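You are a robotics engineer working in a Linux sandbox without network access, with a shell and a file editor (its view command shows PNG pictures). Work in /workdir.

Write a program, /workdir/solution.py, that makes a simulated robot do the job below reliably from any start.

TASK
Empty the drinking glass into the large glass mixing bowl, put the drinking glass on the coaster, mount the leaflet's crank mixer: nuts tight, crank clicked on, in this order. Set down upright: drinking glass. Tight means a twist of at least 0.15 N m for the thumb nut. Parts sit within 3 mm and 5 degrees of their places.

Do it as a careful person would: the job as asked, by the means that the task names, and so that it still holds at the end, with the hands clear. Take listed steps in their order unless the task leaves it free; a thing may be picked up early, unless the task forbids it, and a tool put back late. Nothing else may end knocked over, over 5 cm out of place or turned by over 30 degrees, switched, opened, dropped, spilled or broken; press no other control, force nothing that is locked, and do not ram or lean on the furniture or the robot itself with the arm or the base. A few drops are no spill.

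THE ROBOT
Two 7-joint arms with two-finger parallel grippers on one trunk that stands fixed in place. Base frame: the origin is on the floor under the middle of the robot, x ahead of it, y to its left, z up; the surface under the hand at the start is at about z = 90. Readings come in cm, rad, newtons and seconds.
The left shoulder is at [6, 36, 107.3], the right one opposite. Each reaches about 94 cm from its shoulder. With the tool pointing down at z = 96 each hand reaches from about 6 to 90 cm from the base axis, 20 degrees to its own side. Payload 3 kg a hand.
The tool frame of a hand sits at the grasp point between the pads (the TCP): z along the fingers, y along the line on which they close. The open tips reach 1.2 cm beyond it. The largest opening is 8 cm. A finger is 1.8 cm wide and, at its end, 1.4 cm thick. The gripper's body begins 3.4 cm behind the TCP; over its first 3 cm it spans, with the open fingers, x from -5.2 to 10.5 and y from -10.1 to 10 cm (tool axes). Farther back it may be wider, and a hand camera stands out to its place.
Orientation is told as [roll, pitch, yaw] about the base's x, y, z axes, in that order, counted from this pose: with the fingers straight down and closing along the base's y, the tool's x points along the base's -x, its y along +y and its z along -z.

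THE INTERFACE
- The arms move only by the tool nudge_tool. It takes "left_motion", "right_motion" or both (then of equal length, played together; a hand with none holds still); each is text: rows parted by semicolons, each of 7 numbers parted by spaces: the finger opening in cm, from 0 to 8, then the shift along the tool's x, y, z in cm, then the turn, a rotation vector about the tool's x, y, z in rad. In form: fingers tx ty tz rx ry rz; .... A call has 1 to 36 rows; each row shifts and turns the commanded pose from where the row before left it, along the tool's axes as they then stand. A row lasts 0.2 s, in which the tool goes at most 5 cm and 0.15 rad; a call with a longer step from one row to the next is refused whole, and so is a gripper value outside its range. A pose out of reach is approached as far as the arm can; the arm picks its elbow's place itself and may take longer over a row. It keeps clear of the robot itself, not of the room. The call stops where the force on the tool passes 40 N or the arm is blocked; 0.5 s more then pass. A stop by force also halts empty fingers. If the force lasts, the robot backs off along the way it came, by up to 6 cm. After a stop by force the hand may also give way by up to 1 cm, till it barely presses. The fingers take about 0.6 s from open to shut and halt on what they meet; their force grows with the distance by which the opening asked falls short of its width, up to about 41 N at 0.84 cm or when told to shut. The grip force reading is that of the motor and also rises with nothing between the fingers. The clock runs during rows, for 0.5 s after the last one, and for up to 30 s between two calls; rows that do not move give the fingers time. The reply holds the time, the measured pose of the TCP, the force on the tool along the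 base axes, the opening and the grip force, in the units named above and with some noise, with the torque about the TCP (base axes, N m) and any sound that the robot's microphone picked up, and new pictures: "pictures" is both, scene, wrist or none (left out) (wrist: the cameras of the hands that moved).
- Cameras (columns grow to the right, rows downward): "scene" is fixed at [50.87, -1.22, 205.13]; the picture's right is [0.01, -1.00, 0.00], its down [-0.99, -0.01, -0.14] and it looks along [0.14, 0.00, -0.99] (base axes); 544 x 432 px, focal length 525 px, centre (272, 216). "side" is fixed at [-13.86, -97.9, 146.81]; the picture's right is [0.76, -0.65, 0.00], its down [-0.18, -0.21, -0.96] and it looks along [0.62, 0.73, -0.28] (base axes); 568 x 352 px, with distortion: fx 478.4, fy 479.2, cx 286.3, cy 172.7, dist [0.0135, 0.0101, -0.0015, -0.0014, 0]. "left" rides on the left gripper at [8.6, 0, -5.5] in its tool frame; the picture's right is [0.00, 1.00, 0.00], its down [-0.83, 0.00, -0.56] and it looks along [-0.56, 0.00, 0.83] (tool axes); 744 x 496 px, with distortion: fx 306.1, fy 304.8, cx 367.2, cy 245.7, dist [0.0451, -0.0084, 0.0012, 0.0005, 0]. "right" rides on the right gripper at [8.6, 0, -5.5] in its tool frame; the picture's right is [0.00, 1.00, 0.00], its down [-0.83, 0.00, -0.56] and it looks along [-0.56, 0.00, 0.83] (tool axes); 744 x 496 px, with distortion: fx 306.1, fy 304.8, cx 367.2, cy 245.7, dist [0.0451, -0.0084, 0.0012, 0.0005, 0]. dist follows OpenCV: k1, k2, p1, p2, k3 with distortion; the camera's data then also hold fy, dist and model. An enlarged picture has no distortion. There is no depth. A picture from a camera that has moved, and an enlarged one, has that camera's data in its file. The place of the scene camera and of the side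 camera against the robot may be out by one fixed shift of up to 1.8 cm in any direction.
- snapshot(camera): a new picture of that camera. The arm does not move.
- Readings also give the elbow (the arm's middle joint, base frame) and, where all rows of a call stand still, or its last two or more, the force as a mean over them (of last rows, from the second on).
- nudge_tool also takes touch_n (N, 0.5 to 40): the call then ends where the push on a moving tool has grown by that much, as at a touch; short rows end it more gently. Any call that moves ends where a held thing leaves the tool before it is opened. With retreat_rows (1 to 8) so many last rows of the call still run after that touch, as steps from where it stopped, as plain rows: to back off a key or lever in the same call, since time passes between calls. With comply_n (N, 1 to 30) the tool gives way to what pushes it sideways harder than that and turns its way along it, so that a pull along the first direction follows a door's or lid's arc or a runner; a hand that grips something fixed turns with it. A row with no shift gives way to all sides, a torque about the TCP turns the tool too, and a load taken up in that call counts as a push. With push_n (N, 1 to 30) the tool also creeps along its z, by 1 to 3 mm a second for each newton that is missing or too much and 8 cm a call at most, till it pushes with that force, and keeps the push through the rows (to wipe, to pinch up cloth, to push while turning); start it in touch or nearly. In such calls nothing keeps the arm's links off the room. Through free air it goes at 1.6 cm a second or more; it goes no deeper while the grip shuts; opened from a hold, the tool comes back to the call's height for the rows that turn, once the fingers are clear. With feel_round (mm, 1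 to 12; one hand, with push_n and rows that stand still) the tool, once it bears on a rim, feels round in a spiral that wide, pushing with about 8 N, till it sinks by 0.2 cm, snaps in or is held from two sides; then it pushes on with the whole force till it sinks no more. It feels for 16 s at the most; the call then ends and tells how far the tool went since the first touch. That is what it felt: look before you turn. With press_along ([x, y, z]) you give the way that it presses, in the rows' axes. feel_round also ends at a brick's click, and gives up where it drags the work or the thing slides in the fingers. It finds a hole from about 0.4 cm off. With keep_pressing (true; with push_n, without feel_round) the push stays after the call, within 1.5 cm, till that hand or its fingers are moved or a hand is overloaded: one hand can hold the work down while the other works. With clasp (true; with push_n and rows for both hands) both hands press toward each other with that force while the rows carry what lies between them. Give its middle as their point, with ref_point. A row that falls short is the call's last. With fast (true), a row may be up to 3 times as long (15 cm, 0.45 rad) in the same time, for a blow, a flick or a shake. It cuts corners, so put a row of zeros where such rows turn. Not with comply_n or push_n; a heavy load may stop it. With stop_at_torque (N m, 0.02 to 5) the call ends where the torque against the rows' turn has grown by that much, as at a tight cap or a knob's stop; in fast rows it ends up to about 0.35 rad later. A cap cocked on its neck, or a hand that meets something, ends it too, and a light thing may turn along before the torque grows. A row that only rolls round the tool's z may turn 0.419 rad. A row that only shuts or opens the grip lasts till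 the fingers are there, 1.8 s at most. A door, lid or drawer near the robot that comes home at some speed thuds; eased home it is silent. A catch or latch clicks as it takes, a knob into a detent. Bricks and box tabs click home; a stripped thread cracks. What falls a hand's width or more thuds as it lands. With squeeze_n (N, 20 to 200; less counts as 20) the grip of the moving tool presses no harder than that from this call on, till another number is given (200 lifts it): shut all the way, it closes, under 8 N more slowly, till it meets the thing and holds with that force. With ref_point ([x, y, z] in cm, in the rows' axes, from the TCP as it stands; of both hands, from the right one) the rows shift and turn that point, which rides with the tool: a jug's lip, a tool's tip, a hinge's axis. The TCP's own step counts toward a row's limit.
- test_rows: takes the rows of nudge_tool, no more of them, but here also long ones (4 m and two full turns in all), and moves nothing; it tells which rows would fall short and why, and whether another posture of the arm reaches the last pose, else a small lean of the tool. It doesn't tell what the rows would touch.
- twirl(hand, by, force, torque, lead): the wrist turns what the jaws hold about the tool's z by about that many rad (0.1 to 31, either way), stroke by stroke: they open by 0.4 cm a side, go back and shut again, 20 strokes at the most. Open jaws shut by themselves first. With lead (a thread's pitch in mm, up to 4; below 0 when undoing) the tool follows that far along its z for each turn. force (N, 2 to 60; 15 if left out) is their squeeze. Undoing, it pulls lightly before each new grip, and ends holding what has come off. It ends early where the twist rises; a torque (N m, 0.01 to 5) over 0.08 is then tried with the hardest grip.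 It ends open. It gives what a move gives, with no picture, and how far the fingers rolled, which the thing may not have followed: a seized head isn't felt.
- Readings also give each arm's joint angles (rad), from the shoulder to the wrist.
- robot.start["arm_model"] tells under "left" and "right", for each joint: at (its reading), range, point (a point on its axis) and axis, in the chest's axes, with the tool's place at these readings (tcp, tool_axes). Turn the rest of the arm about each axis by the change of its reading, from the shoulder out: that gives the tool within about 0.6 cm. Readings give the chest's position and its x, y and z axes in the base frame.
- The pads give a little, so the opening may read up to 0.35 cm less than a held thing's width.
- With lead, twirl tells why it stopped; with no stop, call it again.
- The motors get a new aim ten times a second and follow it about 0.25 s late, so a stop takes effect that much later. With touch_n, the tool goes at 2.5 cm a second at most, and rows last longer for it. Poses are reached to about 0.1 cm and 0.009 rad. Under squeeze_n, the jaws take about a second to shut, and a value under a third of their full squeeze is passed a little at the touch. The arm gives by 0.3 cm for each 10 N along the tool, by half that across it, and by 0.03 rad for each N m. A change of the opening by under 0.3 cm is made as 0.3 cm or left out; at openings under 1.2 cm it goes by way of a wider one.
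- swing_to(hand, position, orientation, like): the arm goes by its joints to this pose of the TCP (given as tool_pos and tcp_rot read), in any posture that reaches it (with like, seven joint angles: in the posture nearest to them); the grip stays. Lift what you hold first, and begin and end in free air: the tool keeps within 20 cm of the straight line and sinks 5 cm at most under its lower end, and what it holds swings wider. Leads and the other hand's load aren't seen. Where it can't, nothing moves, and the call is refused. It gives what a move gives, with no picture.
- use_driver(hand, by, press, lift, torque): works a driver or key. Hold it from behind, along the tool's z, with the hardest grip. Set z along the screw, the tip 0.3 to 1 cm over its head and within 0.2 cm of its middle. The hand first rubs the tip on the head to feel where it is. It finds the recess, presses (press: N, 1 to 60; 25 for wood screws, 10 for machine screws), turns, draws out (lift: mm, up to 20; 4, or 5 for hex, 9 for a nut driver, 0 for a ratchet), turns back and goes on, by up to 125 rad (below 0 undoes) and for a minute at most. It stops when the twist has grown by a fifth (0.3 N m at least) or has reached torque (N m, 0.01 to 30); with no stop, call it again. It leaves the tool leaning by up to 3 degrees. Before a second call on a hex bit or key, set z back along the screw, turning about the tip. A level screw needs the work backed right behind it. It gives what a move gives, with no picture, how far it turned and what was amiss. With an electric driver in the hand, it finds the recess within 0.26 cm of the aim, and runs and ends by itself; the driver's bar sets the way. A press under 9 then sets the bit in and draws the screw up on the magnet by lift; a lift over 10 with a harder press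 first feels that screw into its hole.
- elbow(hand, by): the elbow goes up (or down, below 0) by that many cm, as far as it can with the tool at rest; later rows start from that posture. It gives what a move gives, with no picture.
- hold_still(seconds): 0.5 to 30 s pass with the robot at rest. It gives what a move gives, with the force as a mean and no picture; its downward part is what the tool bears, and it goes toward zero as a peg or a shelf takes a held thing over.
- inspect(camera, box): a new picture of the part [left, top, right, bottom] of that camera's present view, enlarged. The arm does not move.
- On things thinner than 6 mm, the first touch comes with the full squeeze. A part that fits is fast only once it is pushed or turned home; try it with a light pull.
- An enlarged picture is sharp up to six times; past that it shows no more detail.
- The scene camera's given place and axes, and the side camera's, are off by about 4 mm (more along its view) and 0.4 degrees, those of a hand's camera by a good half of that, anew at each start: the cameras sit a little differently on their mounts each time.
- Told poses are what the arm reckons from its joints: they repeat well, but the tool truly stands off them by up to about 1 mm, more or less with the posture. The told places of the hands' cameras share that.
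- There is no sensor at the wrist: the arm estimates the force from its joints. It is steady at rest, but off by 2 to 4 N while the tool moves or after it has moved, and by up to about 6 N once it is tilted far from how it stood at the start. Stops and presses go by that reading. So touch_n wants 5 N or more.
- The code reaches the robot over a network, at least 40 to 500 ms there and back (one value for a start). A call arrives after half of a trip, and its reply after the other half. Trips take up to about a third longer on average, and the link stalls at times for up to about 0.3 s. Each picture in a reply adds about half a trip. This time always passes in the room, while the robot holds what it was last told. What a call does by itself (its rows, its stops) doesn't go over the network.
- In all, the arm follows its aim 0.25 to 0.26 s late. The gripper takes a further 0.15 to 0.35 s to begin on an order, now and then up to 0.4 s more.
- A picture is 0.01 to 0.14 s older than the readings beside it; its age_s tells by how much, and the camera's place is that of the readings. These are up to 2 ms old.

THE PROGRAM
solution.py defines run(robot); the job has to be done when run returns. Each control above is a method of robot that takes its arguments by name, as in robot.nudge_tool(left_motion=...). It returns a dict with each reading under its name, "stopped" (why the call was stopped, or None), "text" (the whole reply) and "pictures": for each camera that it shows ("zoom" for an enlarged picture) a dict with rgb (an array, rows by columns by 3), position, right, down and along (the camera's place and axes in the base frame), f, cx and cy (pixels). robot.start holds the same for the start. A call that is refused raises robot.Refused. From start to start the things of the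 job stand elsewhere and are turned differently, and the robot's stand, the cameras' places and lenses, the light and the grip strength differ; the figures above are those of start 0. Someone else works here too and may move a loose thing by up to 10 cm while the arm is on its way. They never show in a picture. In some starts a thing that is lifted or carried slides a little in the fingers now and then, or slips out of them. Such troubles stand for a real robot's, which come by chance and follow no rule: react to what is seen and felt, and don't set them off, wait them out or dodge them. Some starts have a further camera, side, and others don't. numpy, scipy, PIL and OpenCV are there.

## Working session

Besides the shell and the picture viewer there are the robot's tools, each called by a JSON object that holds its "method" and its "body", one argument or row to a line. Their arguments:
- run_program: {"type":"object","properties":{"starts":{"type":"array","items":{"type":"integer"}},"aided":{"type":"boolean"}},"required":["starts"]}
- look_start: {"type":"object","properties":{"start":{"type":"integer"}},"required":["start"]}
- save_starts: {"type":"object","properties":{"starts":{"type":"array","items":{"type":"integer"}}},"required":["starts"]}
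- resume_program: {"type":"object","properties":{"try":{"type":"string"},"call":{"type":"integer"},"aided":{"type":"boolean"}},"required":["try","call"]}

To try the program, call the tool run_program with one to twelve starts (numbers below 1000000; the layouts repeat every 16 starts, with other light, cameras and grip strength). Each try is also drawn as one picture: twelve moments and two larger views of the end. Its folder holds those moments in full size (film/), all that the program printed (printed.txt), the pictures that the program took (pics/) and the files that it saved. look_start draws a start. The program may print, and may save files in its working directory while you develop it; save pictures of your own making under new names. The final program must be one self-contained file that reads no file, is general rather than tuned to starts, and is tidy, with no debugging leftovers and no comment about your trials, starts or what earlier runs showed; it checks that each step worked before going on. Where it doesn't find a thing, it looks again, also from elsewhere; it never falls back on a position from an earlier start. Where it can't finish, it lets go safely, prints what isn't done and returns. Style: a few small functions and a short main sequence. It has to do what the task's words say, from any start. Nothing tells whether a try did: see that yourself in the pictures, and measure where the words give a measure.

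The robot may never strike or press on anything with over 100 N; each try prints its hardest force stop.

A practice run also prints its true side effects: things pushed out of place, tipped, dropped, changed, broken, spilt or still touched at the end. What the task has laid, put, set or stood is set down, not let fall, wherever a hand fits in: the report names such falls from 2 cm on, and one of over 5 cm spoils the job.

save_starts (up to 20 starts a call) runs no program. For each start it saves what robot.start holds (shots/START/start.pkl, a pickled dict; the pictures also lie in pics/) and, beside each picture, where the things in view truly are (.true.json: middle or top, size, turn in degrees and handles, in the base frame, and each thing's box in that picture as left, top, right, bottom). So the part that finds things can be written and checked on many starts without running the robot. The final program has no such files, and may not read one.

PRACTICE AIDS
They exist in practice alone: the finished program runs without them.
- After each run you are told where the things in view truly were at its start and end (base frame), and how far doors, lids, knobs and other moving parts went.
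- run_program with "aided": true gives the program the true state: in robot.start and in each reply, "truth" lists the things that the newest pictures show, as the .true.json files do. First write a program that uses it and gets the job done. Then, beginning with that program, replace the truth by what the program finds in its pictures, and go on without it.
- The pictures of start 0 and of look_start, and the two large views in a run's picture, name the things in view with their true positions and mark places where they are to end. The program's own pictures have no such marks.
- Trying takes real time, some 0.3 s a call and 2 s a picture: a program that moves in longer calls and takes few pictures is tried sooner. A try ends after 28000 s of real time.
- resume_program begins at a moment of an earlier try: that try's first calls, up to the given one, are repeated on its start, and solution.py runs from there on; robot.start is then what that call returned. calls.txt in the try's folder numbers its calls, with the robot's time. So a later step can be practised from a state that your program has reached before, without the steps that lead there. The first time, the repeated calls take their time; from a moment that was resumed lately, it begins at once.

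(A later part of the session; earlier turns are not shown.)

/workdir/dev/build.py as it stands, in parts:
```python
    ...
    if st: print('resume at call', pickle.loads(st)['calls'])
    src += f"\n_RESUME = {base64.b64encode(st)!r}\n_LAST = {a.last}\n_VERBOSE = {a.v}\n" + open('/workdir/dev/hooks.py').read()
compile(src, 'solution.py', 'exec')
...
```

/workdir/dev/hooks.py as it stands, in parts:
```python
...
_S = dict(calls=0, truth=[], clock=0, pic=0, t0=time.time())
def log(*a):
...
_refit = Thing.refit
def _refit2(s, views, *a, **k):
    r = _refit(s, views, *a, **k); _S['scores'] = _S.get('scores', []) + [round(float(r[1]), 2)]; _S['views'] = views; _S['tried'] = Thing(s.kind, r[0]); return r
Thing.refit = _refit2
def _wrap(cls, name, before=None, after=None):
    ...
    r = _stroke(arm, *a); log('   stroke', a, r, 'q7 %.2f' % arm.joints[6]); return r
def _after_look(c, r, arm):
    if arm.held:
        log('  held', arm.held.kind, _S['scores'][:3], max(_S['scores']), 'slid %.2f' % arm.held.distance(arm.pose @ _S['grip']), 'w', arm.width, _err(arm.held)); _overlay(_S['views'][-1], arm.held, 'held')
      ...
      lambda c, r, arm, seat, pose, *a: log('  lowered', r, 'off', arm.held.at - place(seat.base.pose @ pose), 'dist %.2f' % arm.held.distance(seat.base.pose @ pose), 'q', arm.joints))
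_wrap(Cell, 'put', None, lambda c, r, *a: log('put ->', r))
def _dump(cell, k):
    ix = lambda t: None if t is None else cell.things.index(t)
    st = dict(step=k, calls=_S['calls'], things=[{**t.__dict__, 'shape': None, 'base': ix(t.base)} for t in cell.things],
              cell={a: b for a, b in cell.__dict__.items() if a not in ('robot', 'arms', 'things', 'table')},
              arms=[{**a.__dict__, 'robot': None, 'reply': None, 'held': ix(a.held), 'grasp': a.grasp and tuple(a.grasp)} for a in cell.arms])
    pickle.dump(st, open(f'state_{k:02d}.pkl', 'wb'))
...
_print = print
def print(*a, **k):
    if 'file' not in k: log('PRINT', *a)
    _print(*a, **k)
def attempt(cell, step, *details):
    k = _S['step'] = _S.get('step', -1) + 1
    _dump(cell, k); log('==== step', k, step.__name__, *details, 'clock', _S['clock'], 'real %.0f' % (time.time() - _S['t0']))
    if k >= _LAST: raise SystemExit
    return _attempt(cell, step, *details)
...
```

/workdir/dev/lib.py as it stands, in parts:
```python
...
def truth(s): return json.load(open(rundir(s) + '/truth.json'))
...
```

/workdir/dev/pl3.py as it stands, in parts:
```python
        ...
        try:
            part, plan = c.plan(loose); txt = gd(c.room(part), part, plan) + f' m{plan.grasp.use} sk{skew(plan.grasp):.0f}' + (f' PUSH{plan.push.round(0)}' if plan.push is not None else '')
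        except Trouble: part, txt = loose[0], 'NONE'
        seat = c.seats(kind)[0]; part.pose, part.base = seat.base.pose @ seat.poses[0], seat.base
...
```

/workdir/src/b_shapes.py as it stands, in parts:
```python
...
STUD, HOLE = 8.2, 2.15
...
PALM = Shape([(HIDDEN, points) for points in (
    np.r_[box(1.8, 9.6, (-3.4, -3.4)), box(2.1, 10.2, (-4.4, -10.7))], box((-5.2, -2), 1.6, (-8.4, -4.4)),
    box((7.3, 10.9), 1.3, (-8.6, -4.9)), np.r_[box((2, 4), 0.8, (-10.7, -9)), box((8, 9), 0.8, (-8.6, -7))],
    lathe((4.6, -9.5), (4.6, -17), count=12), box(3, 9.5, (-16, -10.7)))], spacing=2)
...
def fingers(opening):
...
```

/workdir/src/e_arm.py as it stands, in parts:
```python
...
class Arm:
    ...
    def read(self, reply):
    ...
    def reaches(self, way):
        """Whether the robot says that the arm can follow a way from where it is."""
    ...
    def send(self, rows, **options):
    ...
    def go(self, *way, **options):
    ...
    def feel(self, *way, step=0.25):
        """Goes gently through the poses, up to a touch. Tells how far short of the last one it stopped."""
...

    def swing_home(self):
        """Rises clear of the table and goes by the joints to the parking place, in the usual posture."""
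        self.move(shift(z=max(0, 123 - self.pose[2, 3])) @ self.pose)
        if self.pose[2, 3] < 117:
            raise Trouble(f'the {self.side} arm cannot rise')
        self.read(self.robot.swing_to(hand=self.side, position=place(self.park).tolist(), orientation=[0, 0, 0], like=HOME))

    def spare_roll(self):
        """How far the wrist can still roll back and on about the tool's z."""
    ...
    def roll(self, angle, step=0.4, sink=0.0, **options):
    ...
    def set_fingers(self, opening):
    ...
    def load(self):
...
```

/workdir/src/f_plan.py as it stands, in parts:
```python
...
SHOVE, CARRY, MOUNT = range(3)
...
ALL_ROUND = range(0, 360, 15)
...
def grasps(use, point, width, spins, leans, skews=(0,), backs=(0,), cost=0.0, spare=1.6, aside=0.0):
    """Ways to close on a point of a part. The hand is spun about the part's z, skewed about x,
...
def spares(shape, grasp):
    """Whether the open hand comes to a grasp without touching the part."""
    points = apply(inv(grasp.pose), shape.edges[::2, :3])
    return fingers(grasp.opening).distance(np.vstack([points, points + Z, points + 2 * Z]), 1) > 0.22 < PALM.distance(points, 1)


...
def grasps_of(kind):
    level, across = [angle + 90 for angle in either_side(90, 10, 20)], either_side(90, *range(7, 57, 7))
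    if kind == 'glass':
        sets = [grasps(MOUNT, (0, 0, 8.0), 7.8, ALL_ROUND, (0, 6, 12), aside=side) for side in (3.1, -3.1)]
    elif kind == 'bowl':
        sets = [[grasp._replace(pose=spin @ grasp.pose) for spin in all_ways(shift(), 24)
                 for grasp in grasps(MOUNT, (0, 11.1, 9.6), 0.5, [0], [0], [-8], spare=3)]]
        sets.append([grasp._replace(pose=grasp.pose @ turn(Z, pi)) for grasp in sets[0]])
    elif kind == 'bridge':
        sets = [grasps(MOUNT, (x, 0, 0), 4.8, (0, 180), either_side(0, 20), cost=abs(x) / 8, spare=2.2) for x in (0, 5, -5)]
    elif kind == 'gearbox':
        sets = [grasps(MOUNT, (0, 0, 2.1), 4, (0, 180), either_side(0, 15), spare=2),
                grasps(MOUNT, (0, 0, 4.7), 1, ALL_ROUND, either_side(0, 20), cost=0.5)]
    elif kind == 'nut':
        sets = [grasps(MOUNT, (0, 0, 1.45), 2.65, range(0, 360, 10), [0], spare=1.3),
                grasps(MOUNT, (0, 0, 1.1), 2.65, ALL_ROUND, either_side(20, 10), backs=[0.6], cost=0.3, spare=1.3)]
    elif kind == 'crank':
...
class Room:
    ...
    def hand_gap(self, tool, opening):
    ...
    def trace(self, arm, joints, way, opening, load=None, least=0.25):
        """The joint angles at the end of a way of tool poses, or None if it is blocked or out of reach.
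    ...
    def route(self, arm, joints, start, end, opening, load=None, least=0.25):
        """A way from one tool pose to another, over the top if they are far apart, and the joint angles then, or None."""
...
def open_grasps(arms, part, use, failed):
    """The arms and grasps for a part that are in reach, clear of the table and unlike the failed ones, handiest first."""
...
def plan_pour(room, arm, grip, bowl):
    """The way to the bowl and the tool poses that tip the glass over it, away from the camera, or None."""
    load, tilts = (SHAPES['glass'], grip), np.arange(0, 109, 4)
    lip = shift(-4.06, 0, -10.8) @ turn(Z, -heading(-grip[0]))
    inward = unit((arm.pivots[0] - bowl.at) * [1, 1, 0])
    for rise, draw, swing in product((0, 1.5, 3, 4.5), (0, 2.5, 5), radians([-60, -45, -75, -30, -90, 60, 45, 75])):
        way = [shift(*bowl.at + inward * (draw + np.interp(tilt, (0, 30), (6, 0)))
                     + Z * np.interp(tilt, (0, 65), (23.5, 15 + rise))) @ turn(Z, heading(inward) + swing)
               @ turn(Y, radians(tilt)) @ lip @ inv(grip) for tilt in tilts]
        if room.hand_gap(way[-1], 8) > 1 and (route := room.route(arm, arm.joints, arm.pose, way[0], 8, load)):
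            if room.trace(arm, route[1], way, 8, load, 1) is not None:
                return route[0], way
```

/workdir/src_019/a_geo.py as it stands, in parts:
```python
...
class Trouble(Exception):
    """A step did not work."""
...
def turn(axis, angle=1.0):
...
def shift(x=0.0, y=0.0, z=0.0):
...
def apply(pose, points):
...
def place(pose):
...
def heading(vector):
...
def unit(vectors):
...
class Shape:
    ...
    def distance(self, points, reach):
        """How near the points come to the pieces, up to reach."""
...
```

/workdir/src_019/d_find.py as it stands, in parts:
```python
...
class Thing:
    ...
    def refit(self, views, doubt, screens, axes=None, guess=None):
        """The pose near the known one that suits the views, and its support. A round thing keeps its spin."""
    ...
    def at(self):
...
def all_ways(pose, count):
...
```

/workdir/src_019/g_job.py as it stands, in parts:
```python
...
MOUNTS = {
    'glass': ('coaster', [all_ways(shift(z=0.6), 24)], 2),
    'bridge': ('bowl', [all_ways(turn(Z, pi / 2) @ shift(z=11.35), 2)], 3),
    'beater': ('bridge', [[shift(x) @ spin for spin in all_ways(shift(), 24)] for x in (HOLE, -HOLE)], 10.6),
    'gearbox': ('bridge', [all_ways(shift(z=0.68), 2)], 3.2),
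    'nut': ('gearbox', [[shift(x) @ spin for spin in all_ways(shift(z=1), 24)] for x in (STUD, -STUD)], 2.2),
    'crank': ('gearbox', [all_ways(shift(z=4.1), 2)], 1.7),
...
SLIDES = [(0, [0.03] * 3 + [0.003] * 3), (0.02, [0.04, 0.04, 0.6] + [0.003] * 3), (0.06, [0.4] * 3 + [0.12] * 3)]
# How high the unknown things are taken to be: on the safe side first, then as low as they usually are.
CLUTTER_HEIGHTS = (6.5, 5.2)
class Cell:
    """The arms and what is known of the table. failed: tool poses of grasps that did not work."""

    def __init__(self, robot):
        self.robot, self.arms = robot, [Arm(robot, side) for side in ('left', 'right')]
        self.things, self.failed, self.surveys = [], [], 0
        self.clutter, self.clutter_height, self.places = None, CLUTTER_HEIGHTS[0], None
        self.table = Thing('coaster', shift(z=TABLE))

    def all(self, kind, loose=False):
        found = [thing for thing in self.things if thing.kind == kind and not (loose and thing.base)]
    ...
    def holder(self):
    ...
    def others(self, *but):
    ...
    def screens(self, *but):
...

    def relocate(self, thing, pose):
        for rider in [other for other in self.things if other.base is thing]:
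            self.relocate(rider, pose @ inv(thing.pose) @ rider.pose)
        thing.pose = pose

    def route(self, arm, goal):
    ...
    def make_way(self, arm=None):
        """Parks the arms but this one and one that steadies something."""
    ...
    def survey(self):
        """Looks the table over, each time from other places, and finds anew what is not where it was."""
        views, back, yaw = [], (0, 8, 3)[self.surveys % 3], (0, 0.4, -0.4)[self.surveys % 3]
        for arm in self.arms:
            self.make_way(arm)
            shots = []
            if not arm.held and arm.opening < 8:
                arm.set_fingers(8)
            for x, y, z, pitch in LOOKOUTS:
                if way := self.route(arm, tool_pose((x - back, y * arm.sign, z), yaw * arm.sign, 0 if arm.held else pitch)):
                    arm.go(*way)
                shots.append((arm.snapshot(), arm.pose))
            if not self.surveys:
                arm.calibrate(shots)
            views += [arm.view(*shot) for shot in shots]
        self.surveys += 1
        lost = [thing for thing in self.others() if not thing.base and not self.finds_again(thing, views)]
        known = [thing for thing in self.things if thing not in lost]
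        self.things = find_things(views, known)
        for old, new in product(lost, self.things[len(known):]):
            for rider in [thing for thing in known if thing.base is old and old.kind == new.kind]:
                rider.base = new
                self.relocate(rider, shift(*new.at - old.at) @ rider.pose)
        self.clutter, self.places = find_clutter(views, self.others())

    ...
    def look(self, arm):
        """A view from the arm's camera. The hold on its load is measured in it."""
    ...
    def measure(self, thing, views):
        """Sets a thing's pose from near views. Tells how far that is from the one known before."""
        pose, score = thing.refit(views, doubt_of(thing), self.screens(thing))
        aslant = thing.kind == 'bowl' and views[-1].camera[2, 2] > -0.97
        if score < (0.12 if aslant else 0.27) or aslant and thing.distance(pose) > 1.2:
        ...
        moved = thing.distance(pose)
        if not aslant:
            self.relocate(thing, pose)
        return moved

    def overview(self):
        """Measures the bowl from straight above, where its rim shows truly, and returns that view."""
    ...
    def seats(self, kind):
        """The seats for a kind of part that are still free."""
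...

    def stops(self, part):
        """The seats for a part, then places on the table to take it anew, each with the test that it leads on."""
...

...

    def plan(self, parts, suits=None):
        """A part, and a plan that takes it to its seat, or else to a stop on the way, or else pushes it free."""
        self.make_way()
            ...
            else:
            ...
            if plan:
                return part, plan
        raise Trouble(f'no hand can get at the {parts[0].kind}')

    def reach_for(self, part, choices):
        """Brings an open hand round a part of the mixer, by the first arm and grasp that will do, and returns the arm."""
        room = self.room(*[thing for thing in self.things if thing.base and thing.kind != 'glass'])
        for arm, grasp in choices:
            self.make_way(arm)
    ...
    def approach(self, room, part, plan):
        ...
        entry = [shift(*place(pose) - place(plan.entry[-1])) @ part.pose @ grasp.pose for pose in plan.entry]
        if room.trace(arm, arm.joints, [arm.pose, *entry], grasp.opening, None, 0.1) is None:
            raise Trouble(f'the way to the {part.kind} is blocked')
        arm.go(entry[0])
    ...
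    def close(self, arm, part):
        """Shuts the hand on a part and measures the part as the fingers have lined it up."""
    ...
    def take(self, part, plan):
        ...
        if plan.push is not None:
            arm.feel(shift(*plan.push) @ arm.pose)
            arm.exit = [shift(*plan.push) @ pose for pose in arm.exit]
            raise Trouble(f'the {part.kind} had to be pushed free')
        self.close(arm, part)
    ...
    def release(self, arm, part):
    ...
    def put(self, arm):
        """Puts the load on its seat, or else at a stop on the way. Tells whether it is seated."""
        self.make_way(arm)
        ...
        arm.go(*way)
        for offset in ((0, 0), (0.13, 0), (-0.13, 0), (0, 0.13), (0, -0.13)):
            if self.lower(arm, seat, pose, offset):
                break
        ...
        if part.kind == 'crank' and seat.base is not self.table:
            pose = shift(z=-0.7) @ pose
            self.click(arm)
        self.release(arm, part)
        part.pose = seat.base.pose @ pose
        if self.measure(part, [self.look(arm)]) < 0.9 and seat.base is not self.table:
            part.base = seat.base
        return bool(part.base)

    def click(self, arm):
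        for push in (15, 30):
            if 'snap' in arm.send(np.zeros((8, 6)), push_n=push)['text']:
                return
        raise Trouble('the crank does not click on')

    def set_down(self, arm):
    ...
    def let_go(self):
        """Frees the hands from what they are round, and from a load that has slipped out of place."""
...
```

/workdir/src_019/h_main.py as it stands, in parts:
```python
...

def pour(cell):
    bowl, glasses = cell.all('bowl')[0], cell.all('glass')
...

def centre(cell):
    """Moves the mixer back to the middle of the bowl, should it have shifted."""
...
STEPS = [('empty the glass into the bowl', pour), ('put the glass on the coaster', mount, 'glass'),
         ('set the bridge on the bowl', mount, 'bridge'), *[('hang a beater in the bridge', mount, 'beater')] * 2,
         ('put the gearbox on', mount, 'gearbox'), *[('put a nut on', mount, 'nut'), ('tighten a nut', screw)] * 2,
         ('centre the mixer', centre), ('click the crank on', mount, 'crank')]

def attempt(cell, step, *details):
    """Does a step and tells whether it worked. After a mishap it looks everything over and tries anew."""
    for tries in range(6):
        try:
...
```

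```bash
cd /workdir && python - <<'EOF'
def sub(f, a, b):
    s = open(f).read(); assert s.count(a) == 1, (f, s.count(a), a); open(f, 'w').write(s.replace(a, b))
B, E, F, G, H = ['src/' + n + '.py' for n in ('b_shapes', 'e_arm', 'f_plan', 'g_job', 'h_main')]
sub(F, "    return fingers(grasp.opening).distance(np.vstack([points, points + Z, points + 2 * Z]), 1) > 0.22 < PALM.distance(points, 1)\n",
       "    return min(fingers(grasp.opening).distance(np.r_[points, points + Z, points + 2 * Z], 1), PALM.distance(points, 1)) > 0.22\n")
sub(F, '''        sets = [[grasp._replace(pose=spin @ grasp.pose) for spin in all_ways(shift(), 24)
                 for grasp in grasps(MOUNT, (0, 11.1, 9.6), 0.5, [0], [0], [-8], spare=3)]]
        sets.append([grasp._replace(pose=grasp.pose @ turn(Z, pi)) for grasp in sets[0]])
''', '''        sets = [grasps(MOUNT, apply(turn(Z, radians(spin)), (0, 11.1 * side, 9.6)), 0.5, [spin], [0], [-8 * side], spare=3)
                for spin, side in product(ALL_ROUND, (1, -1))]
''')
sub(F, "            if room.trace(arm, route[1], way, 8, load, 1) is not None:\n", "            if room.trace(arm, route[1], way, 8, load, 1) is not None and arm.reaches(route[0] + way):\n")
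sub(E, '''    def swing_home(self):''', '''    def drag(self, move, force):
        """Shifts the hand with what it is round, up to a force. Tells how far it came."""
        start = place(self.pose)
        self.move(shift(*move) @ self.pose, step=0.4, touch_n=force)
        self.exit = [shift(*place(self.pose) - start) @ pose for pose in self.exit]
        return (place(self.pose) - start) * [1, 1, 0]

    def swing_home(self):''')
# job
sub(G, "    'nut': ('gearbox', [[shift(x) @ spin for spin in all_ways(shift(z=1), 24)] for x in (STUD, -STUD)], 2.2),",
       "    'nut': ('bridge', [[shift(x) @ spin for spin in all_ways(shift(z=1.68), 24)] for x in (STUD, -STUD)], 2.2),")
sub(G, "# How high the unknown", "# Where a part is tried, along the tool's x and y, till it goes home.\nAIMS = [(0, 0), (0.13, 0), (-0.13, 0), (0, 0.13), (0, -0.13), *product((0.18, -0.18), repeat=2)]\n# How high the unknown")
sub(G, '''failed: tool poses of grasps that did not work."""''', '''

    failed: tool poses of grasps that did not work. slid: how far the bowl has been slid aside."""''')
sub(G, 'known of the table. \n', 'known of the table.\n')
sub(G, "        self.things, self.failed, self.surveys = [], [], 0\n", "        self.things, self.failed, self.surveys, self.slid = [], [], 0, np.zeros(3)\n")
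sub(G, '''    def relocate(self, thing, pose):
        for rider in [other for other in self.things if other.base is thing]:
            self.relocate(rider, pose @ inv(thing.pose) @ rider.pose)
        thing.pose = pose
''', '''    def stack(self, thing):
        """A thing and all that is seated on it."""
        return [thing, *[part for rider in self.things if rider.base is thing for part in self.stack(rider)]]

    def relocate(self, thing, pose):
        """Moves a thing with all that is on it. The seated gearbox takes the bridge along."""
        change = pose @ inv(thing.pose)
        for part in self.stack(thing.kind == 'gearbox' and thing.base or thing):
            part.pose = change @ part.pose
''')
sub(G, '''        for old, new in product(lost, self.things[len(known):]):
            for rider in [thing for thing in known if thing.base is old and old.kind == new.kind]:
                rider.base = new
                self.relocate(rider, shift(*new.at - old.at) @ rider.pose)
''', '''        for old in lost:
            new = next((thing for thing in self.things[len(known):] if thing.kind == old.kind), None)
            if new and len(self.stack(old)) > 1:
                self.relocate(old, shift(*new.at - old.at) @ old.pose)
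                self.things[self.things.index(new)] = old
            elif not new and old.kind not in MOUNTS:
                self.things.append(old)
''')
sub(G, '''        if not aslant:
            self.relocate(thing, pose)
''', '''        if thing.kind not in ('beater', 'crank') and thing.pose[2, 2] > 0.9999:
            pose = shift(*place(pose)[:2], thing.at[2]) @ turn(Z, heading(pose[:3, 0]))
        if not aslant:
            self.relocate(thing, pose)
''')
sub(G, '''    def stops(self, part):''', '''    def note_seat(self, part):
        """Notes a loose part as seated if it lies in one of its places."""
        for seat in self.seats(part.kind):
            pose = min(seat.base.pose @ np.array(seat.poses), key=part.distance)
            if part.distance(pose) < 0.9:
                part.base, part.pose = seat.base, pose

    def stops(self, part):''')
sub(G, '''or else pushes it free."""''', '''or else pushes it free; or None."""''')
sub(G, '''                return part, plan
        raise Trouble(f'no hand can get at the {parts[0].kind}')
''', '''                return part, plan
        self.failed.clear()
''')
sub(G, '''        """Brings an open hand round a part of the mixer, by the first arm and grasp that will do, and returns the arm."""
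        room = self.room(*[thing for thing in self.things if thing.base and thing.kind != 'glass'])
''', '''        """Brings an open hand round the bowl or a part on it, by the first arm and grasp that will do. Returns the arm."""
        room = self.room(*self.stack(part.base)) if part.base else self.room()
''')
sub(G, "        if room.trace(arm, arm.joints, [arm.pose, *entry], grasp.opening, None, 0.1) is None:\n", "        if room.hand_gap(shift(z=0.3) @ entry[-1], grasp.opening) < 0.1:\n")
sub(G, '''            arm.feel(shift(*plan.push) @ arm.pose)
            arm.exit = [shift(*plan.push) @ pose for pose in arm.exit]
''', '''            arm.drag(plan.push, 6)
''')
sub(G, '''or else at a stop on the way. Tells whether it is seated."""''', '''or else at a stop on the way."""''')
sub(G, "        for offset in ((0, 0), (0.13, 0), (-0.13, 0), (0, 0.13), (0, -0.13)):\n", "        for offset in AIMS:\n")
sub(G, '''            pose = shift(z=-0.7) @ pose
            self.click(arm)
        self.release(arm, part)
        part.pose = seat.base.pose @ pose
        if self.measure(part, [self.look(arm)]) < 0.9 and seat.base is not self.table:
            part.base = seat.base
        return bool(part.base)

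    def click(self, arm):
        for push in (15, 30):
            if 'snap' in arm.send(np.zeros((8, 6)), push_n=push)['text']:
                return
        raise Trouble('the crank does not click on')
''', '''            self.click(arm)
            part.base, pose = seat.base, shift(z=-0.7) @ pose
        self.release(arm, part)
        part.pose = seat.base.pose @ pose
        if not part.base:
            self.measure(part, [self.look(arm)])

    def click(self, arm):
        clicked = any('snap' in arm.send(np.zeros((8, 6)), push_n=push)['text'] for push in (20, 30, 30))
        arm.send(np.zeros((8, 6)), push_n=5)
        if not clicked:
            raise Trouble('the crank does not click on')
''')
s = open(H).read()
a = s.index('def pour(cell):'); b = s.index('def centre(cell):')
s = s[:a] + '''def slide_bowl(cell, moves):
    """Drags the bowl by its rim, by the first of the moves for which there is room."""
    cell.overview()
    bowl = cell.all('bowl')[0]
    room = cell.room(*cell.stack(bowl))
    for move in moves:
        swept = apply(bowl.pose, bowl.shape.cloud) + np.linspace(move / 5, move, 5)[:, None]
        if room.tree.query(swept)[0].min() > 1.2 and swept[..., 0].min() > 29:
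            choices = [(arm, grasp) for arm, grasp in open_grasps(cell.arms, bowl, MOUNT, cell.failed)
                       if unit(move) @ bowl.pose[:3, :3] @ place(grasp.pose) / 11 ** 1 > 0.7
                       and room.hand_gap(shift(*move) @ bowl.pose @ grasp.pose, grasp.opening) > 0.5]
            arm = cell.reach_for(bowl, choices)
            arm.set_fingers(0)
            moved = arm.drag(move, 22)
            cell.slid += moved
            cell.relocate(bowl, shift(*moved) @ bowl.pose)
            return cell.let_go()
    raise Trouble('there is no room to slide the bowl')


def fetch(cell, parts, suits=None):
    """Takes one of the parts and returns the arm. The bowl is slid away from a beater that lies too close under it."""
    if found := cell.plan(parts, suits):
        return cell.take(*found)
    apart = (cell.all('bowl')[0].at - parts[0].middle) * [1, 1, 0]
    if parts[0].kind == 'beater' and norm(apart) < 22:
        moves = [apply(spin, length * X) for length in (9, 5) for spin in all_ways(shift(), 24)]
        slide_bowl(cell, sorted([move for move in moves if move @ unit(apart) > 3], key=lambda move: -move @ apart))
    raise Trouble(f'no hand can get at the {parts[0].kind}')


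def slide_back(cell):
    if norm(cell.slid) > 2.5:
        slide_bowl(cell, [-share * cell.slid for share in (1, 0.85, 0.7)])
    if norm(cell.slid) > 4:
        raise Trouble('the bowl is not back in its place')


def pour(cell):
    bowl, glasses = cell.all('bowl')[0], cell.all('glass')
    arm = cell.holder() or fetch(cell, glasses, lambda arm, grip, _: plan_pour(cell.room(*glasses), arm, grip, bowl))
    cell.make_way(arm)
    if not (plan := plan_pour(cell.room(), arm, arm.grip, bowl)):
        raise Trouble('there is no room to pour')
    arm.go(*plan[0], step=2.5)
    cell.measure(bowl, [cell.look(arm)])
    arm.go(*plan[1], step=1, angle=0.036)
    cell.robot.hold_still(seconds=3)
    arm.go(*plan[1][::-1])


def mount(cell, kind, count=1):
    """Goes on till so many parts of a kind are seated."""
    if kind == 'bridge':
        cell.overview()
    for _ in range(6):
        for part in cell.others():
            if part.kind == kind != 'crank' and not part.base:
                cell.note_seat(part)
        if sum(bool(part.base) for part in cell.all(kind)) >= count:
            return
        cell.put(cell.holder() or fetch(cell, cell.all(kind, loose=True)))
    raise Trouble(f'the {kind} does not stay in its place')


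def from_above(arms, part):
    return [(arm, grasp) for arm, grasp in open_grasps(arms, part, MOUNT, []) if grasp.pose[2, 2] < -0.999]


def stroke(arm, sink, step, torque):
    """Grips the nut with the wrist wound back and turns it on. Tells whether the twist rose to torque."""
    arm.roll(arm.spare_roll()[0])
    arm.set_fingers(0)
    if abs(arm.width - arm.grasp.width) > 0.5:
        raise Trouble('the fingers have no good hold on the nut')
    stopped = arm.roll(min(12 * step, arm.spare_roll()[1]), step, sink, stop_at_torque=torque)['stopped']
    arm.set_fingers(arm.grasp.opening)
    return 'torque' in (stopped or '')


def run_down(arm, nut, gearbox):
    """Turns the nut till it is tight, follows it down and leaves the wrist as it was. Tells whether it got tight."""
    wound = arm.spare_roll()[0]
    try:
        for _ in range(14):
            sink = np.clip(apply(inv(gearbox.pose), nut.at)[2] - 0.4, 0, 0.076)
            nut.pose = shift(z=-sink) @ nut.pose
            if stroke(arm, sink, 0.4, 0.2) and stroke(arm, 0, 0.1, 0.22):
                return True
    finally:
        arm.set_fingers(arm.grasp.opening)
        arm.roll(arm.spare_roll()[0] - wound)


def screw(cell):
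    """One hand steadies the far end of the bridge while the other tightens a nut."""
    gearbox, nut = cell.all('gearbox')[0], next(nut for nut in cell.all('nut') if nut.base and not nut.tight)
    end = np.sign(apply(inv(gearbox.pose), nut.at)[0])
    helper, arm = sorted(cell.arms, key=lambda arm: arm.sign * (nut.at - gearbox.at)[1])
    cell.reach_for(gearbox, product([helper], grasps(CARRY, (-7.5 * end, 0, -0.3), 4.8, [90 - 90 * end], (-25, -20, -32))))
    cell.close(helper, gearbox)
    cell.reach_for(nut, from_above([arm], nut))
    tight = run_down(arm, nut, gearbox)
    views = [cell.look(arm)]
    cell.release(arm, nut)
    views.append(cell.look(arm))
    cell.release(helper, gearbox)
    seen = [part.refit(views, [0.3, 0.3, 0.4, 0.003, 0.003, 0.05], cell.screens(part))[0] for part in (gearbox, nut)]
    height = place(seen[1] - seen[0])[2]
    cell.measure(gearbox, views)
    nut.pose, nut.tight = gearbox.pose @ shift(STUD * end, 0, np.clip(height, 0.4, 1)), tight and height < 0.8
    if not nut.tight:
        raise Trouble('the nut does not get tight')


''' + s[b:]
s = s.replace(" / 11 ** 1 > 0.7", " > 8")
s = s.replace('''         ('set the bridge on the bowl', mount, 'bridge'), *[('hang a beater in the bridge', mount, 'beater')] * 2,
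         ('put the gearbox on', mount, 'gearbox'), *[('put a nut on', mount, 'nut'), ('tighten a nut', screw)] * 2,
''', '''         ('set the bridge on the bowl', mount, 'bridge'), ('hang the first beater', mount, 'beater'),
         ('hang the second beater', mount, 'beater', 2), ('leave the bowl in its place', slide_back),
         ('put the gearbox on', mount, 'gearbox'), ('put the first nut on', mount, 'nut'), ('tighten it', screw),
         ('put the second nut on', mount, 'nut', 2), ('tighten it', screw),
''')
s = s.replace("for tries in range(6):", "for tries in range(10):")
open(H, 'w').write(s)
EOF
grep -n "8$" src/h_main.py; sed -n '/^def centre/,$p' src/h_main.py | head -30
```

```text
14:                       if unit(move) @ bowl.pose[:3, :3] @ place(grasp.pose) > 8
115:    nut.pose, nut.tight = gearbox.pose @ shift(STUD * end, 0, np.clip(height, 0.4, 1)), tight and height < 0.8
def centre(cell):
    """Moves the mixer back to the middle of the bowl, should it have shifted."""
    bowl, gearbox = cell.all('bowl')[0], cell.all('gearbox')[0]
    for _ in range(4):
        cell.measure(gearbox, [cell.overview()])
        askew = heading(gearbox.pose[:3, 0]) % pi - pi / 2
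        goal = shift(*bowl.at[:2], gearbox.at[2]) @ turn(Z, -askew) @ shift(*-gearbox.at) @ gearbox.pose
        if norm(place(goal) - gearbox.at) < 0.17 and abs(askew) < 0.04:
            return
        change = goal @ inv(gearbox.pose)
        arm = cell.reach_for(gearbox, from_above(cell.arms, gearbox))
        cell.close(arm, gearbox)
        arm.feel(change @ arm.pose, step=0.1)
        cell.relocate(gearbox, change @ gearbox.pose)
        cell.release(arm, gearbox)
    raise Trouble('the mixer does not stay in the middle of the bowl')


STEPS = [('empty the glass into the bowl', pour), ('put the glass on the coaster', mount, 'glass'),
         ('set the bridge on the bowl', mount, 'bridge'), ('hang the first beater', mount, 'beater'),
         ('hang the second beater', mount, 'beater', 2), ('leave the bowl in its place', slide_back),
         ('put the gearbox on', mount, 'gearbox'), ('put the first nut on', mount, 'nut'), ('tighten it', screw),
         ('put the second nut on', mount, 'nut', 2), ('tighten it', screw),
         ('centre the mixer', centre), ('click the crank on', mount, 'crank')]


def attempt(cell, step, *details):
    """Does a step and tells whether it worked. After a mishap it looks everything over and tries anew."""
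    for tries in range(10):
        try:
```

```bash
cd /workdir && python - <<'EOF'
import json,glob
for n in (0,7,10,3):
    f=sorted(glob.glob(f'shots/{n}/pics/*scene*.true.json'))[0]
    d=json.load(open(f))
    T=d if isinstance(d,list) else d.get('things',d)
    for t in T:
        if 'bowl' in t['name'] or 'bridge' in t['name'] or n==0: print(n,{k:v for k,v in t.items() if k!='box'})
EOF
ls runs/019_start5; python -c "
import json; d=json.load(open('/workdir/runs/019_start5/truth.json')); print(type(d), d.keys() if isinstance(d,dict) else len(d))"
```

```text
0 {'name': 'drinking glass', 'centre': [75.4, -22.1, 95.4], 'size': [8.2, 8.2, 10.8], 'yaw': -91.0, 'tilt': 0, 'foot_top_z': [90.0, 100.8]}
0 {'name': 'large glass mixing bowl', 'centre': [75.0, -5.0, 95.2], 'size': [22.8, 22.8, 10.3], 'yaw': -90.0, 'tilt': 0, 'foot_top_z': [90.0, 100.3]}
0 {'name': 'coaster', 'top': [82.5, -35.5, 90.5], 'size': [8.0, 8.0], 'yaw': -105.0}
0 {'name': 'mixer bridge', 'centre': [69.0, 26.5, 93.3], 'size': [24.4, 8.7, 5.0], 'yaw': 0.0, 'tilt': 0, 'foot_top_z': [90.8, 95.8]}
0 {'name': 'beater', 'centre': [74.0, 8.8, 92.0], 'size': [3.8, 3.8, 11.9], 'yaw': 107.0, 'tilt': 81, 'foot_top_z': [88.8, 95.2]}
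0 {'name': 'beater', 'centre': [88.8, 24.3, 92.0], 'size': [3.8, 3.8, 11.9], 'yaw': -138.0, 'tilt': 81, 'foot_top_z': [88.8, 95.2]}
0 {'name': 'gearbox', 'centre': [60.6, 17.1, 93.1], 'size': [19.2, 4.1, 4.7], 'yaw': 169.0, 'tilt': 0, 'foot_top_z': [90.8, 95.5]}
0 {'name': 'thumb nut', 'centre': [59.1, -25.4, 91.6], 'size': [2.7, 2.7, 1.6], 'yaw': -87.0, 'tilt': 0, 'foot_top_z': [90.8, 92.4]}
0 {'name': 'thumb nut', 'centre': [61.1, -30.3, 91.6], 'size': [2.7, 2.7, 1.6], 'yaw': 165.0, 'tilt': 0, 'foot_top_z': [90.8, 92.4]}
0 {'name': 'crank', 'centre': [66.2, -25.8, 92.0], 'size': [7.9, 2.4, 4.6], 'yaw': -70.0, 'tilt': 82, 'foot_top_z': [90.3, 93.8]}
0 {'name': 'glass flour bowl', 'centre': [69.0, -51.5, 94.5], 'size': [19.8, 19.8, 9.0], 'yaw': -70.0, 'tilt': 0, 'foot_top_z': [90.0, 99.0]}
0 {'name': 'crank board', 'centre': [62.8, -28.7, 90.8], 'size': [15.0, 13.0, 1.6], 'yaw': -87.0, 'tilt': 0, 'foot_top_z': [90.0, 91.6]}
7 {'name': 'large glass mixing bowl', 'centre': [63.6, -3.8, 95.2], 'size': [22.8, 22.8, 10.3], 'yaw': 2.0, 'tilt': 0, 'foot_top_z': [90.0, 100.3]}
7 {'name': 'mixer bridge', 'centre': [59.0, 26.5, 93.3], 'size': [24.4, 8.7, 5.0], 'yaw': 0.0, 'tilt': 0, 'foot_top_z': [90.8, 95.8]}
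10 {'name': 'large glass mixing bowl', 'centre': [70.0, 5.0, 95.2], 'size': [22.8, 22.8, 10.3], 'yaw': -90.0, 'tilt': 0, 'foot_top_z': [90.0, 100.3]}
10 {'name': 'mixer bridge', 'centre': [64.0, 36.5, 93.3], 'size': [24.4, 8.7, 5.0], 'yaw': 0.0, 'tilt': 0, 'foot_top_z': [90.8, 95.8]}
10 {'name': 'glass flour bowl', 'centre': [64.0, -41.5, 94.5], 'size': [19.8, 19.8, 9.0], 'yaw': -70.0, 'tilt': 0, 'foot_top_z': [90.0, 99.0]}
3 {'name': 'large glass mixing bowl', 'centre': [75.0, 5.0, 95.2], 'size': [22.8, 22.8, 10.3], 'yaw': -90.0, 'tilt': 0, 'foot_top_z': [90.0, 100.3]}
3 {'name': 'mixer bridge', 'centre': [69.0, 36.5, 93.3], 'size': [24.4, 8.7, 5.0], 'yaw': 0.0, 'tilt': 0, 'foot_top_z': [90.8, 95.8]}
calls.txt
film
film.png
log.txt
ov_034_meas_glass.jpg
ov_037_meas_glass.jpg
ov_040_meas_glass.jpg
ov_042_held_glass.jpg
ov_044_held_glass.jpg
ov_044_meas_bowl.jpg
ov_052_held_glass.jpg
ov_052_meas_coaster.jpg
ov_057_held_glass.jpg
ov_060_meas_glass.jpg
ov_064_meas_bowl.jpg
ov_070_meas_bridge.jpg
ov_073_meas_bridge.jpg
ov_076_meas_bridge.jpg
ov_078_held_bridge.jpg
ov_082_held_bridge.jpg
ov_082_meas_bowl.jpg
ov_087_held_bridge.jpg
ov_090_meas_bridge.jpg
ov_098_fail_beater.jpg
ov_1000_meas_crank.jpg
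ov_1003_meas_crank.jpg
ov_1005_held_crank.jpg
ov_1009_held_crank.jpg
ov_1011_held_crank.jpg
ov_1013_held_crank.jpg
ov_1013_meas_gearbox.jpg
ov_1018_held_crank.jpg
ov_1059_meas_crank.jpg
ov_1062_meas_crank.jpg
ov_1065_meas_crank.jpg
ov_1067_held_crank.jpg
ov_1071_held_crank.jpg
ov_1073_held_crank.jpg
ov_1075_fail_gearbox.jpg
ov_1075_held_crank.jpg
ov_1077_held_crank.jpg
ov_1109_held_crank.jpg
ov_1111_held_crank.jpg
ov_1113_fail_gearbox.jpg
ov_1113_held_crank.jpg
ov_1115_held_crank.jpg
ov_1149_held_crank.jpg
ov_1151_held_crank.jpg
ov_1153_fail_gearbox.jpg
ov_1153_held_crank.jpg
ov_1155_held_crank.jpg
ov_1187_held_crank.jpg
ov_1189_held_crank.jpg
ov_1191_fail_gearbox.jpg
ov_1191_held_crank.jpg
ov_135_meas_beater.jpg
ov_138_meas_beater.jpg
ov_141_meas_beater.jpg
ov_143_held_beater.jpg
ov_147_held_beater.jpg
ov_147_meas_bridge.jpg
ov_153_held_beater.jpg
ov_153_meas_bridge.jpg
ov_158_held_beater.jpg
ov_161_meas_beater.jpg
ov_168_meas_beater.jpg
ov_171_meas_beater.jpg
ov_174_meas_beater.jpg
ov_176_held_beater.jpg
ov_181_held_beater.jpg
ov_186_held_beater.jpg
ov_189_meas_beater.jpg
ov_195_meas_beater.jpg
ov_198_meas_beater.jpg
ov_201_meas_beater.jpg
ov_203_held_beater.jpg
ov_207_held_beater.jpg
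ov_207_meas_bridge.jpg
ov_213_held_beater.jpg
ov_213_meas_bridge.jpg
ov_218_held_beater.jpg
ov_221_meas_beater.jpg
ov_227_meas_gearbox.jpg
ov_230_meas_gearbox.jpg
ov_233_meas_gearbox.jpg
ov_235_held_gearbox.jpg
ov_239_held_gearbox.jpg
ov_241_held_gearbox.jpg
ov_243_held_gearbox.jpg
ov_243_meas_bridge.jpg
ov_248_held_gearbox.jpg
ov_251_meas_gearbox.jpg
ov_257_meas_nut.jpg
ov_260_meas_nut.jpg
ov_263_meas_nut.jpg
ov_265_held_nut.jpg
ov_269_held_nut.jpg
ov_271_held_nut.jpg
ov_273_held_nut.jpg
ov_273_meas_gearbox.jpg
ov_278_held_nut.jpg
ov_281_meas_nut.jpg
ov_285_meas_gearbox.jpg
ov_288_meas_gearbox.jpg
ov_291_meas_gearbox.jpg
ov_295_meas_nut.jpg
ov_298_meas_nut.jpg
ov_359_meas_gearbox.jpg
ov_393_meas_gearbox.jpg
ov_396_meas_gearbox.jpg
ov_399_meas_gearbox.jpg
ov_403_meas_nut.jpg
ov_406_meas_nut.jpg
ov_467_meas_gearbox.jpg
ov_501_meas_gearbox.jpg
ov_504_meas_gearbox.jpg
ov_507_meas_gearbox.jpg
ov_511_meas_nut.jpg
ov_514_meas_nut.jpg
ov_575_meas_gearbox.jpg
ov_609_meas_gearbox.jpg
ov_612_meas_gearbox.jpg
ov_615_meas_gearbox.jpg
ov_619_fail_nut.jpg
ov_658_meas_gearbox.jpg
ov_661_meas_gearbox.jpg
ov_664_meas_gearbox.jpg
ov_668_meas_nut.jpg
ov_671_meas_nut.jpg
ov_688_meas_gearbox.jpg
ov_700_meas_nut.jpg
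ov_703_meas_nut.jpg
ov_706_meas_nut.jpg
ov_708_held_nut.jpg
ov_712_held_nut.jpg
ov_714_held_nut.jpg
ov_716_held_nut.jpg
ov_716_meas_gearbox.jpg
ov_721_held_nut.jpg
ov_724_held_nut.jpg
ov_726_held_nut.jpg
ov_728_held_nut.jpg
ov_728_meas_gearbox.jpg
ov_733_held_nut.jpg
ov_736_meas_nut.jpg
ov_742_meas_gearbox.jpg
ov_745_meas_gearbox.jpg
ov_748_meas_gearbox.jpg
ov_752_meas_nut.jpg
ov_755_meas_nut.jpg
ov_804_meas_gearbox.jpg
ov_812_meas_bowl.jpg
ov_812_meas_gearbox.jpg
ov_816_meas_gearbox.jpg
ov_819_meas_gearbox.jpg
ov_822_meas_gearbox.jpg
ov_829_meas_bowl.jpg
ov_829_meas_gearbox.jpg
ov_844_meas_crank.jpg
ov_847_meas_crank.jpg
ov_850_meas_crank.jpg
ov_852_held_crank.jpg
ov_864_held_crank.jpg
ov_869_held_crank.jpg
ov_872_meas_crank.jpg
ov_884_meas_crank.jpg
ov_930_meas_crank.jpg
ov_933_meas_crank.jpg
ov_936_meas_crank.jpg
ov_938_held_crank.jpg
ov_949_held_crank.jpg
ov_954_held_crank.jpg
ov_957_meas_crank.jpg
ov_965_meas_crank.jpg
ov_968_meas_crank.jpg
ov_971_meas_crank.jpg
ov_973_held_crank.jpg
ov_982_held_crank.jpg
ov_987_held_crank.jpg
ov_990_meas_crank.jpg
ov_997_meas_crank.jpg
pics
printed.txt
solution.py
state_00.pkl
state_01.pkl
state_02.pkl
state_03.pkl
state_04.pkl
state_05.pkl
state_06.pkl
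state_07.pkl
state_08.pkl
state_09.pkl
state_10.pkl
state_11.pklTraceback (most recent call last):
  File "<string>", line 2, in <module>
    import json; d=json.load(open('/workdir/runs/019_start5/truth.json')); print(type(d), d.keys() if isinstance(d,dict) else len(d))
                             ~~~~^^^^^^^^^^^^^^^^^^^^^^^^^^^^^^^^^^^^^^^
FileNotFoundError: [Errno 2] No such file or directory: '/workdir/runs/019_start5/truth.json'
```

```bash
cd /workdir && python - <<'EOF'
import json,glob
for n in range(16):
    f=sorted(glob.glob(f'shots/{n}/pics/*scene*.true.json'))[0]
    d=json.load(open(f))
    T=d if isinstance(d,list) else d.get('things',d)
    print(n,[(t['centre'][:2],t['yaw']) for t in T if 'mixing' in t['name']], end='; ')
EOF
ls start0/pics; cat start0/pics/000_scene.json | head -c 600
```

```text
0 [([75.0, -5.0], -90.0)]; 1 [([59.0, 15.2], -92.0)]; 2 [([70.0, -5.0], -90.0)]; 3 [([75.0, 5.0], -90.0)]; 4 [([70.0, 15.0], -90.0)]; 5 [([53.2, -0.8], 0.0)]; 6 [([70.0, -5.0], -90.0)]; 7 [([63.6, -3.8], 2.0)]; 8 [([65.0, 5.0], -90.0)]; 9 [([65.0, 5.0], -90.0)]; 10 [([70.0, 5.0], -90.0)]; 11 [([70.0, 0.0], -90.0)]; 12 [([65.0, 5.0], -90.0)]; 13 [([50.3, 0.1], -86.0)]; 14 [([65.0, 5.0], -90.0)]; 15 [([65.0, 0.0], -90.0)]; 000_left.json
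000_left.png
000_right.json
000_right.png
000_scene.json
000_scene.png
000_side.json
000_side.png
{"position": [50.87, -1.22, 205.13], "right": [0.0056, -1.0, 0.0], "down": [-0.9904, -0.0056, -0.1383], "along": [0.1383, 0.0008, -0.9904], "f": 525.1, "cx": 272.0, "cy": 216.0, "age_s": 0.033}
```

{"method": "look_start", "body": {
  "start": 7
}}

```text
clock: 0.0
left_tool_pos: [46.87, 12.76, 137.39]
left_tcp_rot: [0.0, 0.0, -0.002]
left_ft_force: [0.0, 0.0, 0.0]
left_moment: [0.0, 0.0, 0.0]
left_opening: 7.99
left_finger_force: 0.0
left_joint angles: [0.286, -0.152, 0.199, 1.445, 0.031, 1.845, 0.49]
left_elbow: [8.61, 33.49, 139.82]
right_tool_pos: [50.1, -27.95, 138.06]
right_tcp_rot: [0.0, 0.0, 0.0]
right_ft_force: [0.0, 0.0, 0.0]
right_moment: [0.0, 0.0, 0.0]
right_opening: 7.99
right_finger_force: 0.0
right_joint angles: [0.063, -0.209, 0.096, 1.491, 0.021, 1.859, 0.162]
right_elbow: [7.37, -35.1, 139.9]
chest position: [-0.03, 0.01, 107.31]
chest axes: [[1.0, 0.0, 0.0], [0.0, 1.0, 0.0], [0.0, 0.0, 1.0]]
pictures: runs/020_start7/pics/000_scene.png, runs/020_start7/pics/000_right.png, runs/020_start7/pics/000_left.png, runs/020_start7/pics/000_side.png
```

View /workdir/runs/020_start7/pics/000_scene.png

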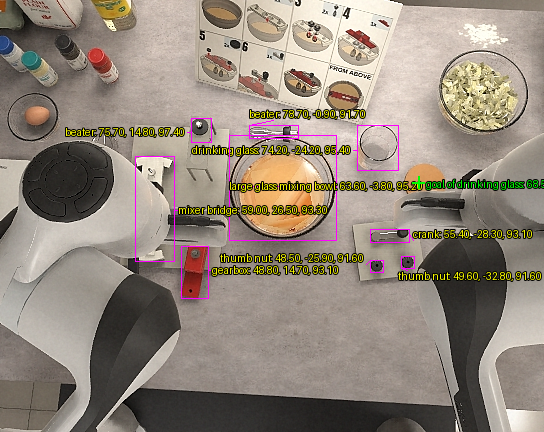

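```bash
cd /workdir && python - <<'EOF'
def sub(f, a, b):
    s = open(f).read(); assert s.count(a) == 1, (f, s.count(a), a); open(f, 'w').write(s.replace(a, b))
H='src/h_main.py'; K='dev/hooks.py'
sub(H, '''            choices = [(arm, grasp) for arm, grasp in open_grasps(cell.arms, bowl, MOUNT, cell.failed)
                       if unit(move) @ bowl.pose[:3, :3] @ place(grasp.pose) > 8
                       and room.hand_gap(shift(*move) @ bowl.pose @ grasp.pose, grasp.opening) > 0.5]
            arm = cell.reach_for(bowl, choices)
''', '''            choices = [(arm, grasp) for arm, grasp in open_grasps(cell.arms, bowl, MOUNT, cell.failed)
                       if room.hand_gap(shift(*move) @ bowl.pose @ grasp.pose, grasp.opening) > 0.5]
            ahead = unit(move) @ bowl.pose[:3, :3]
            arm = cell.reach_for(bowl, sorted(choices, key=lambda choice: -round(ahead @ place(choice[1].pose))))
''')
sub(K, "    ix = lambda t: None if t is None else cell.things.index(t)\n", "    ix = lambda t: cell.things.index(t) if t in cell.things else None\n")
sub(K, "_wrap(Cell, 'put', None, lambda c, r, *a: log('put ->', r))", "_wrap(Cell, 'put', None, lambda c, r, *a: log('put done'))\n_wrap(Arm, 'drag', None, lambda a, r, m, *_: log('  dragged', m, r, 'w', a.width, a.reply[a.side + '_ft_force']))")
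sub(K, '''    if 'file' not in k: log('PRINT', *a)
    _print(*a, **k)
''', '''    _print(*a, **k)
    if 'file' not in k:
        log('PRINT', *a); _S['troubles'] = _S.get('troubles', []) + [str(a)]
        if _S['troubles'].count(str(a)) >= 3 or len(_S['troubles']) > 6 or _S['clock'] > 1900: log('ABORT'); raise SystemExit
''')
sub(K, "def _after_look(c, r, arm):", '''_screw = screw
def screw(cell):
    try: _screw(cell)
    finally: log('  nuts', [(round(n.at[2], 2), n.tight) for n in cell.all('nut')], 'height %.2f' % (_S['refits'][-2][2, 3] - _S['refits'][-3][2, 3]), [t['centre'] for t in _S['truth'] if 'nut' in t['name']])
STEPS[:] = [(s[0], screw) if s[1] is _screw else s for s in STEPS]
def _after_look(c, r, arm):''')
sub(K, "r = _refit(s, views, *a, **k); ", "r = _refit(s, views, *a, **k); _S['refits'] = _S.get('refits', [])[-3:] + [r[0]]; ")
sub('dev/pl3.py', "            part, plan = c.plan(loose); txt", "            part, plan = c.plan(loose); txt")
sub('dev/pl3.py', "except Trouble: part, txt", "except TypeError: part, txt")
EOF
cd dev && (OMP_NUM_THREADS=1 timeout 550 python pl3.py 0 1 2 3 4 5 6 8 > /tmp/a.txt 2>&1 & OMP_NUM_THREADS=1 timeout 550 python pl3.py 9 11 12 13 14 15 7 10 > /tmp/b.txt 2>&1; wait); cat /tmp/a.txt /tmp/b.txt
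```

```text
0 bri: l w4.8 c0.2 t20 y0 g0.6 m2 sk0 0s | bea: l w1.4 c0.4 t42 y130 g0.8 m2 sk0 10s | bea: l w1.4 c0.5 t26 y159 g0.7 m1 sk0 2s | cra: r w2.35 c0.1 t16 y19 g1.5 m1 sk0 1s
1 bea: l w3.7 c0.1 t3 y-89 g1.5 m1 sk0 1s | bea: l w2.7 c0.8 t17 y-121 g1.0 m1 sk9 1s | cra: r w2.2 c0.0 t0 y93 g1.5 m2 sk0 0s
2 bea: l w1.4 c0.0 t0 y0 g1.5 m2 sk0 0s | bea: l w1.8 c0.9 t21 y-88 g1.1 m1 sk76 1s | cra: r w2.35 c0.1 t15 y-80 g1.5 m1 sk0 0s
3 bri: l w4.8 c0.6 t0 y-0 g0.3 m2 sk0 0s | bea: l w0.5 c0.4 t13 y-55 g1.5 m1 sk0 1s | bea: r w1.8 c0.7 t7 y-160 g1.1 m1 sk90 1s | cra: r w2.35 c0.1 t8 y16 g1.5 m1 sk0 11s
4 bri: l w4.8 c0.6 t0 y-0 g0.3 m2 sk0 0s | bea: l w1.4 c0.0 t1 y14 g1.5 m2 sk0 0s | bea: l w1.4 c0.0 t3 y31 g1.5 m2 sk0 0s | cra: r w2.35 c0.1 t14 y-34 g1.5 m1 sk0 0s
5 bea: r w1.4 c0.4 t46 y-85 g1.5 m2 sk0 0s | bea: l w1.8 c0.7 t49 y113 g1.4 m1 sk90 1s | cra: r w1.9 c0.4 t16 y-91 g1.5 m1 sk90 8s
6 bea: l w1.4 c0.0 t1 y1 g1.5 m2 sk0 0s | bea: l w2.7 c0.6 t1 y5 g1.5 m1 sk0 0s | cra: r w2.35 c0.0 t17 y29 g1.5 m1 sk0 0s
8 bea: l w1.4 c0.0 t1 y-0 g1.5 m2 sk0 0s | bea: l w3.7 c0.4 t42 y118 g1.2 m1 sk20 1s | cra: r w2.35 c0.0 t14 y-91 g1.0 m1 sk0 2s
9 bea: l w1.4 c0.0 t9 y-46 g1.5 m2 sk0 8s | bea: l w3.7 c0.5 t10 y10 g1.4 m1 sk10 1s | cra: r w2.2 c0.0 t0 y87 g1.5 m2 sk0 1s
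11 bri: l w4.8 c0.6 t0 y0 g0.3 m2 sk0 0s | bea: l w1.4 c0.0 t0 y2 g1.5 m2 sk0 0s | bea: l w0.5 c0.4 t12 y-78 g1.5 m1 sk0 0s | cra: r w2.35 c0.0 t0 y-26 g1.5 m1 sk0 6s
12 bri: l w4.8 c0.6 t0 y-0 g0.3 m2 sk0 0s | bea: l w1.4 c0.0 t1 y-0 g1.5 m2 sk0 0s | bea: l w1.4 c0.0 t1 y15 g1.5 m2 sk0 0s | cra: r w2.35 c0.0 t15 y-97 g1.5 m1 sk0 0s
13 bea: l w1.4 c0.7 t20 y-152 g1.2 m2 sk0 1s | bea: l w3.7 c0.4 t45 y91 g0.6 m1 sk20 4s | cra: r w2.2 c0.0 t0 y90 g1.5 m2 sk0 0s
14 bea: l w1.4 c0.0 t1 y0 g1.5 m2 sk0 0s | bea: l w1.4 c0.0 t1 y-0 g1.5 m2 sk0 0s | cra: r w2.35 c0.0 t2 y-74 g1.5 m1 sk0 4s
15 bea: l w1.4 c0.7 t22 y51 g1.5 m2 sk0 0s | bea: l w2.7 c0.6 t5 y-46 g1.0 m1 sk0 0s | cra: r w2.2 c0.0 t0 y-85 g1.5 m2 sk0 0s
7 bea: l w1.4 c0.0 t1 y-0 g1.5 m2 sk0 0s | bea: NONE 6s | cra: r w2.2 c0.0 t0 y-81 g1.5 m2 sk0 0s
10 bea: l w1.8 c0.7 t28 y67 g1.1 m1 sk90 1s | bea: NONE 6s | cra: r w2.35 c0.0 t8 y25 g1.5 m1 sk0 5s
```

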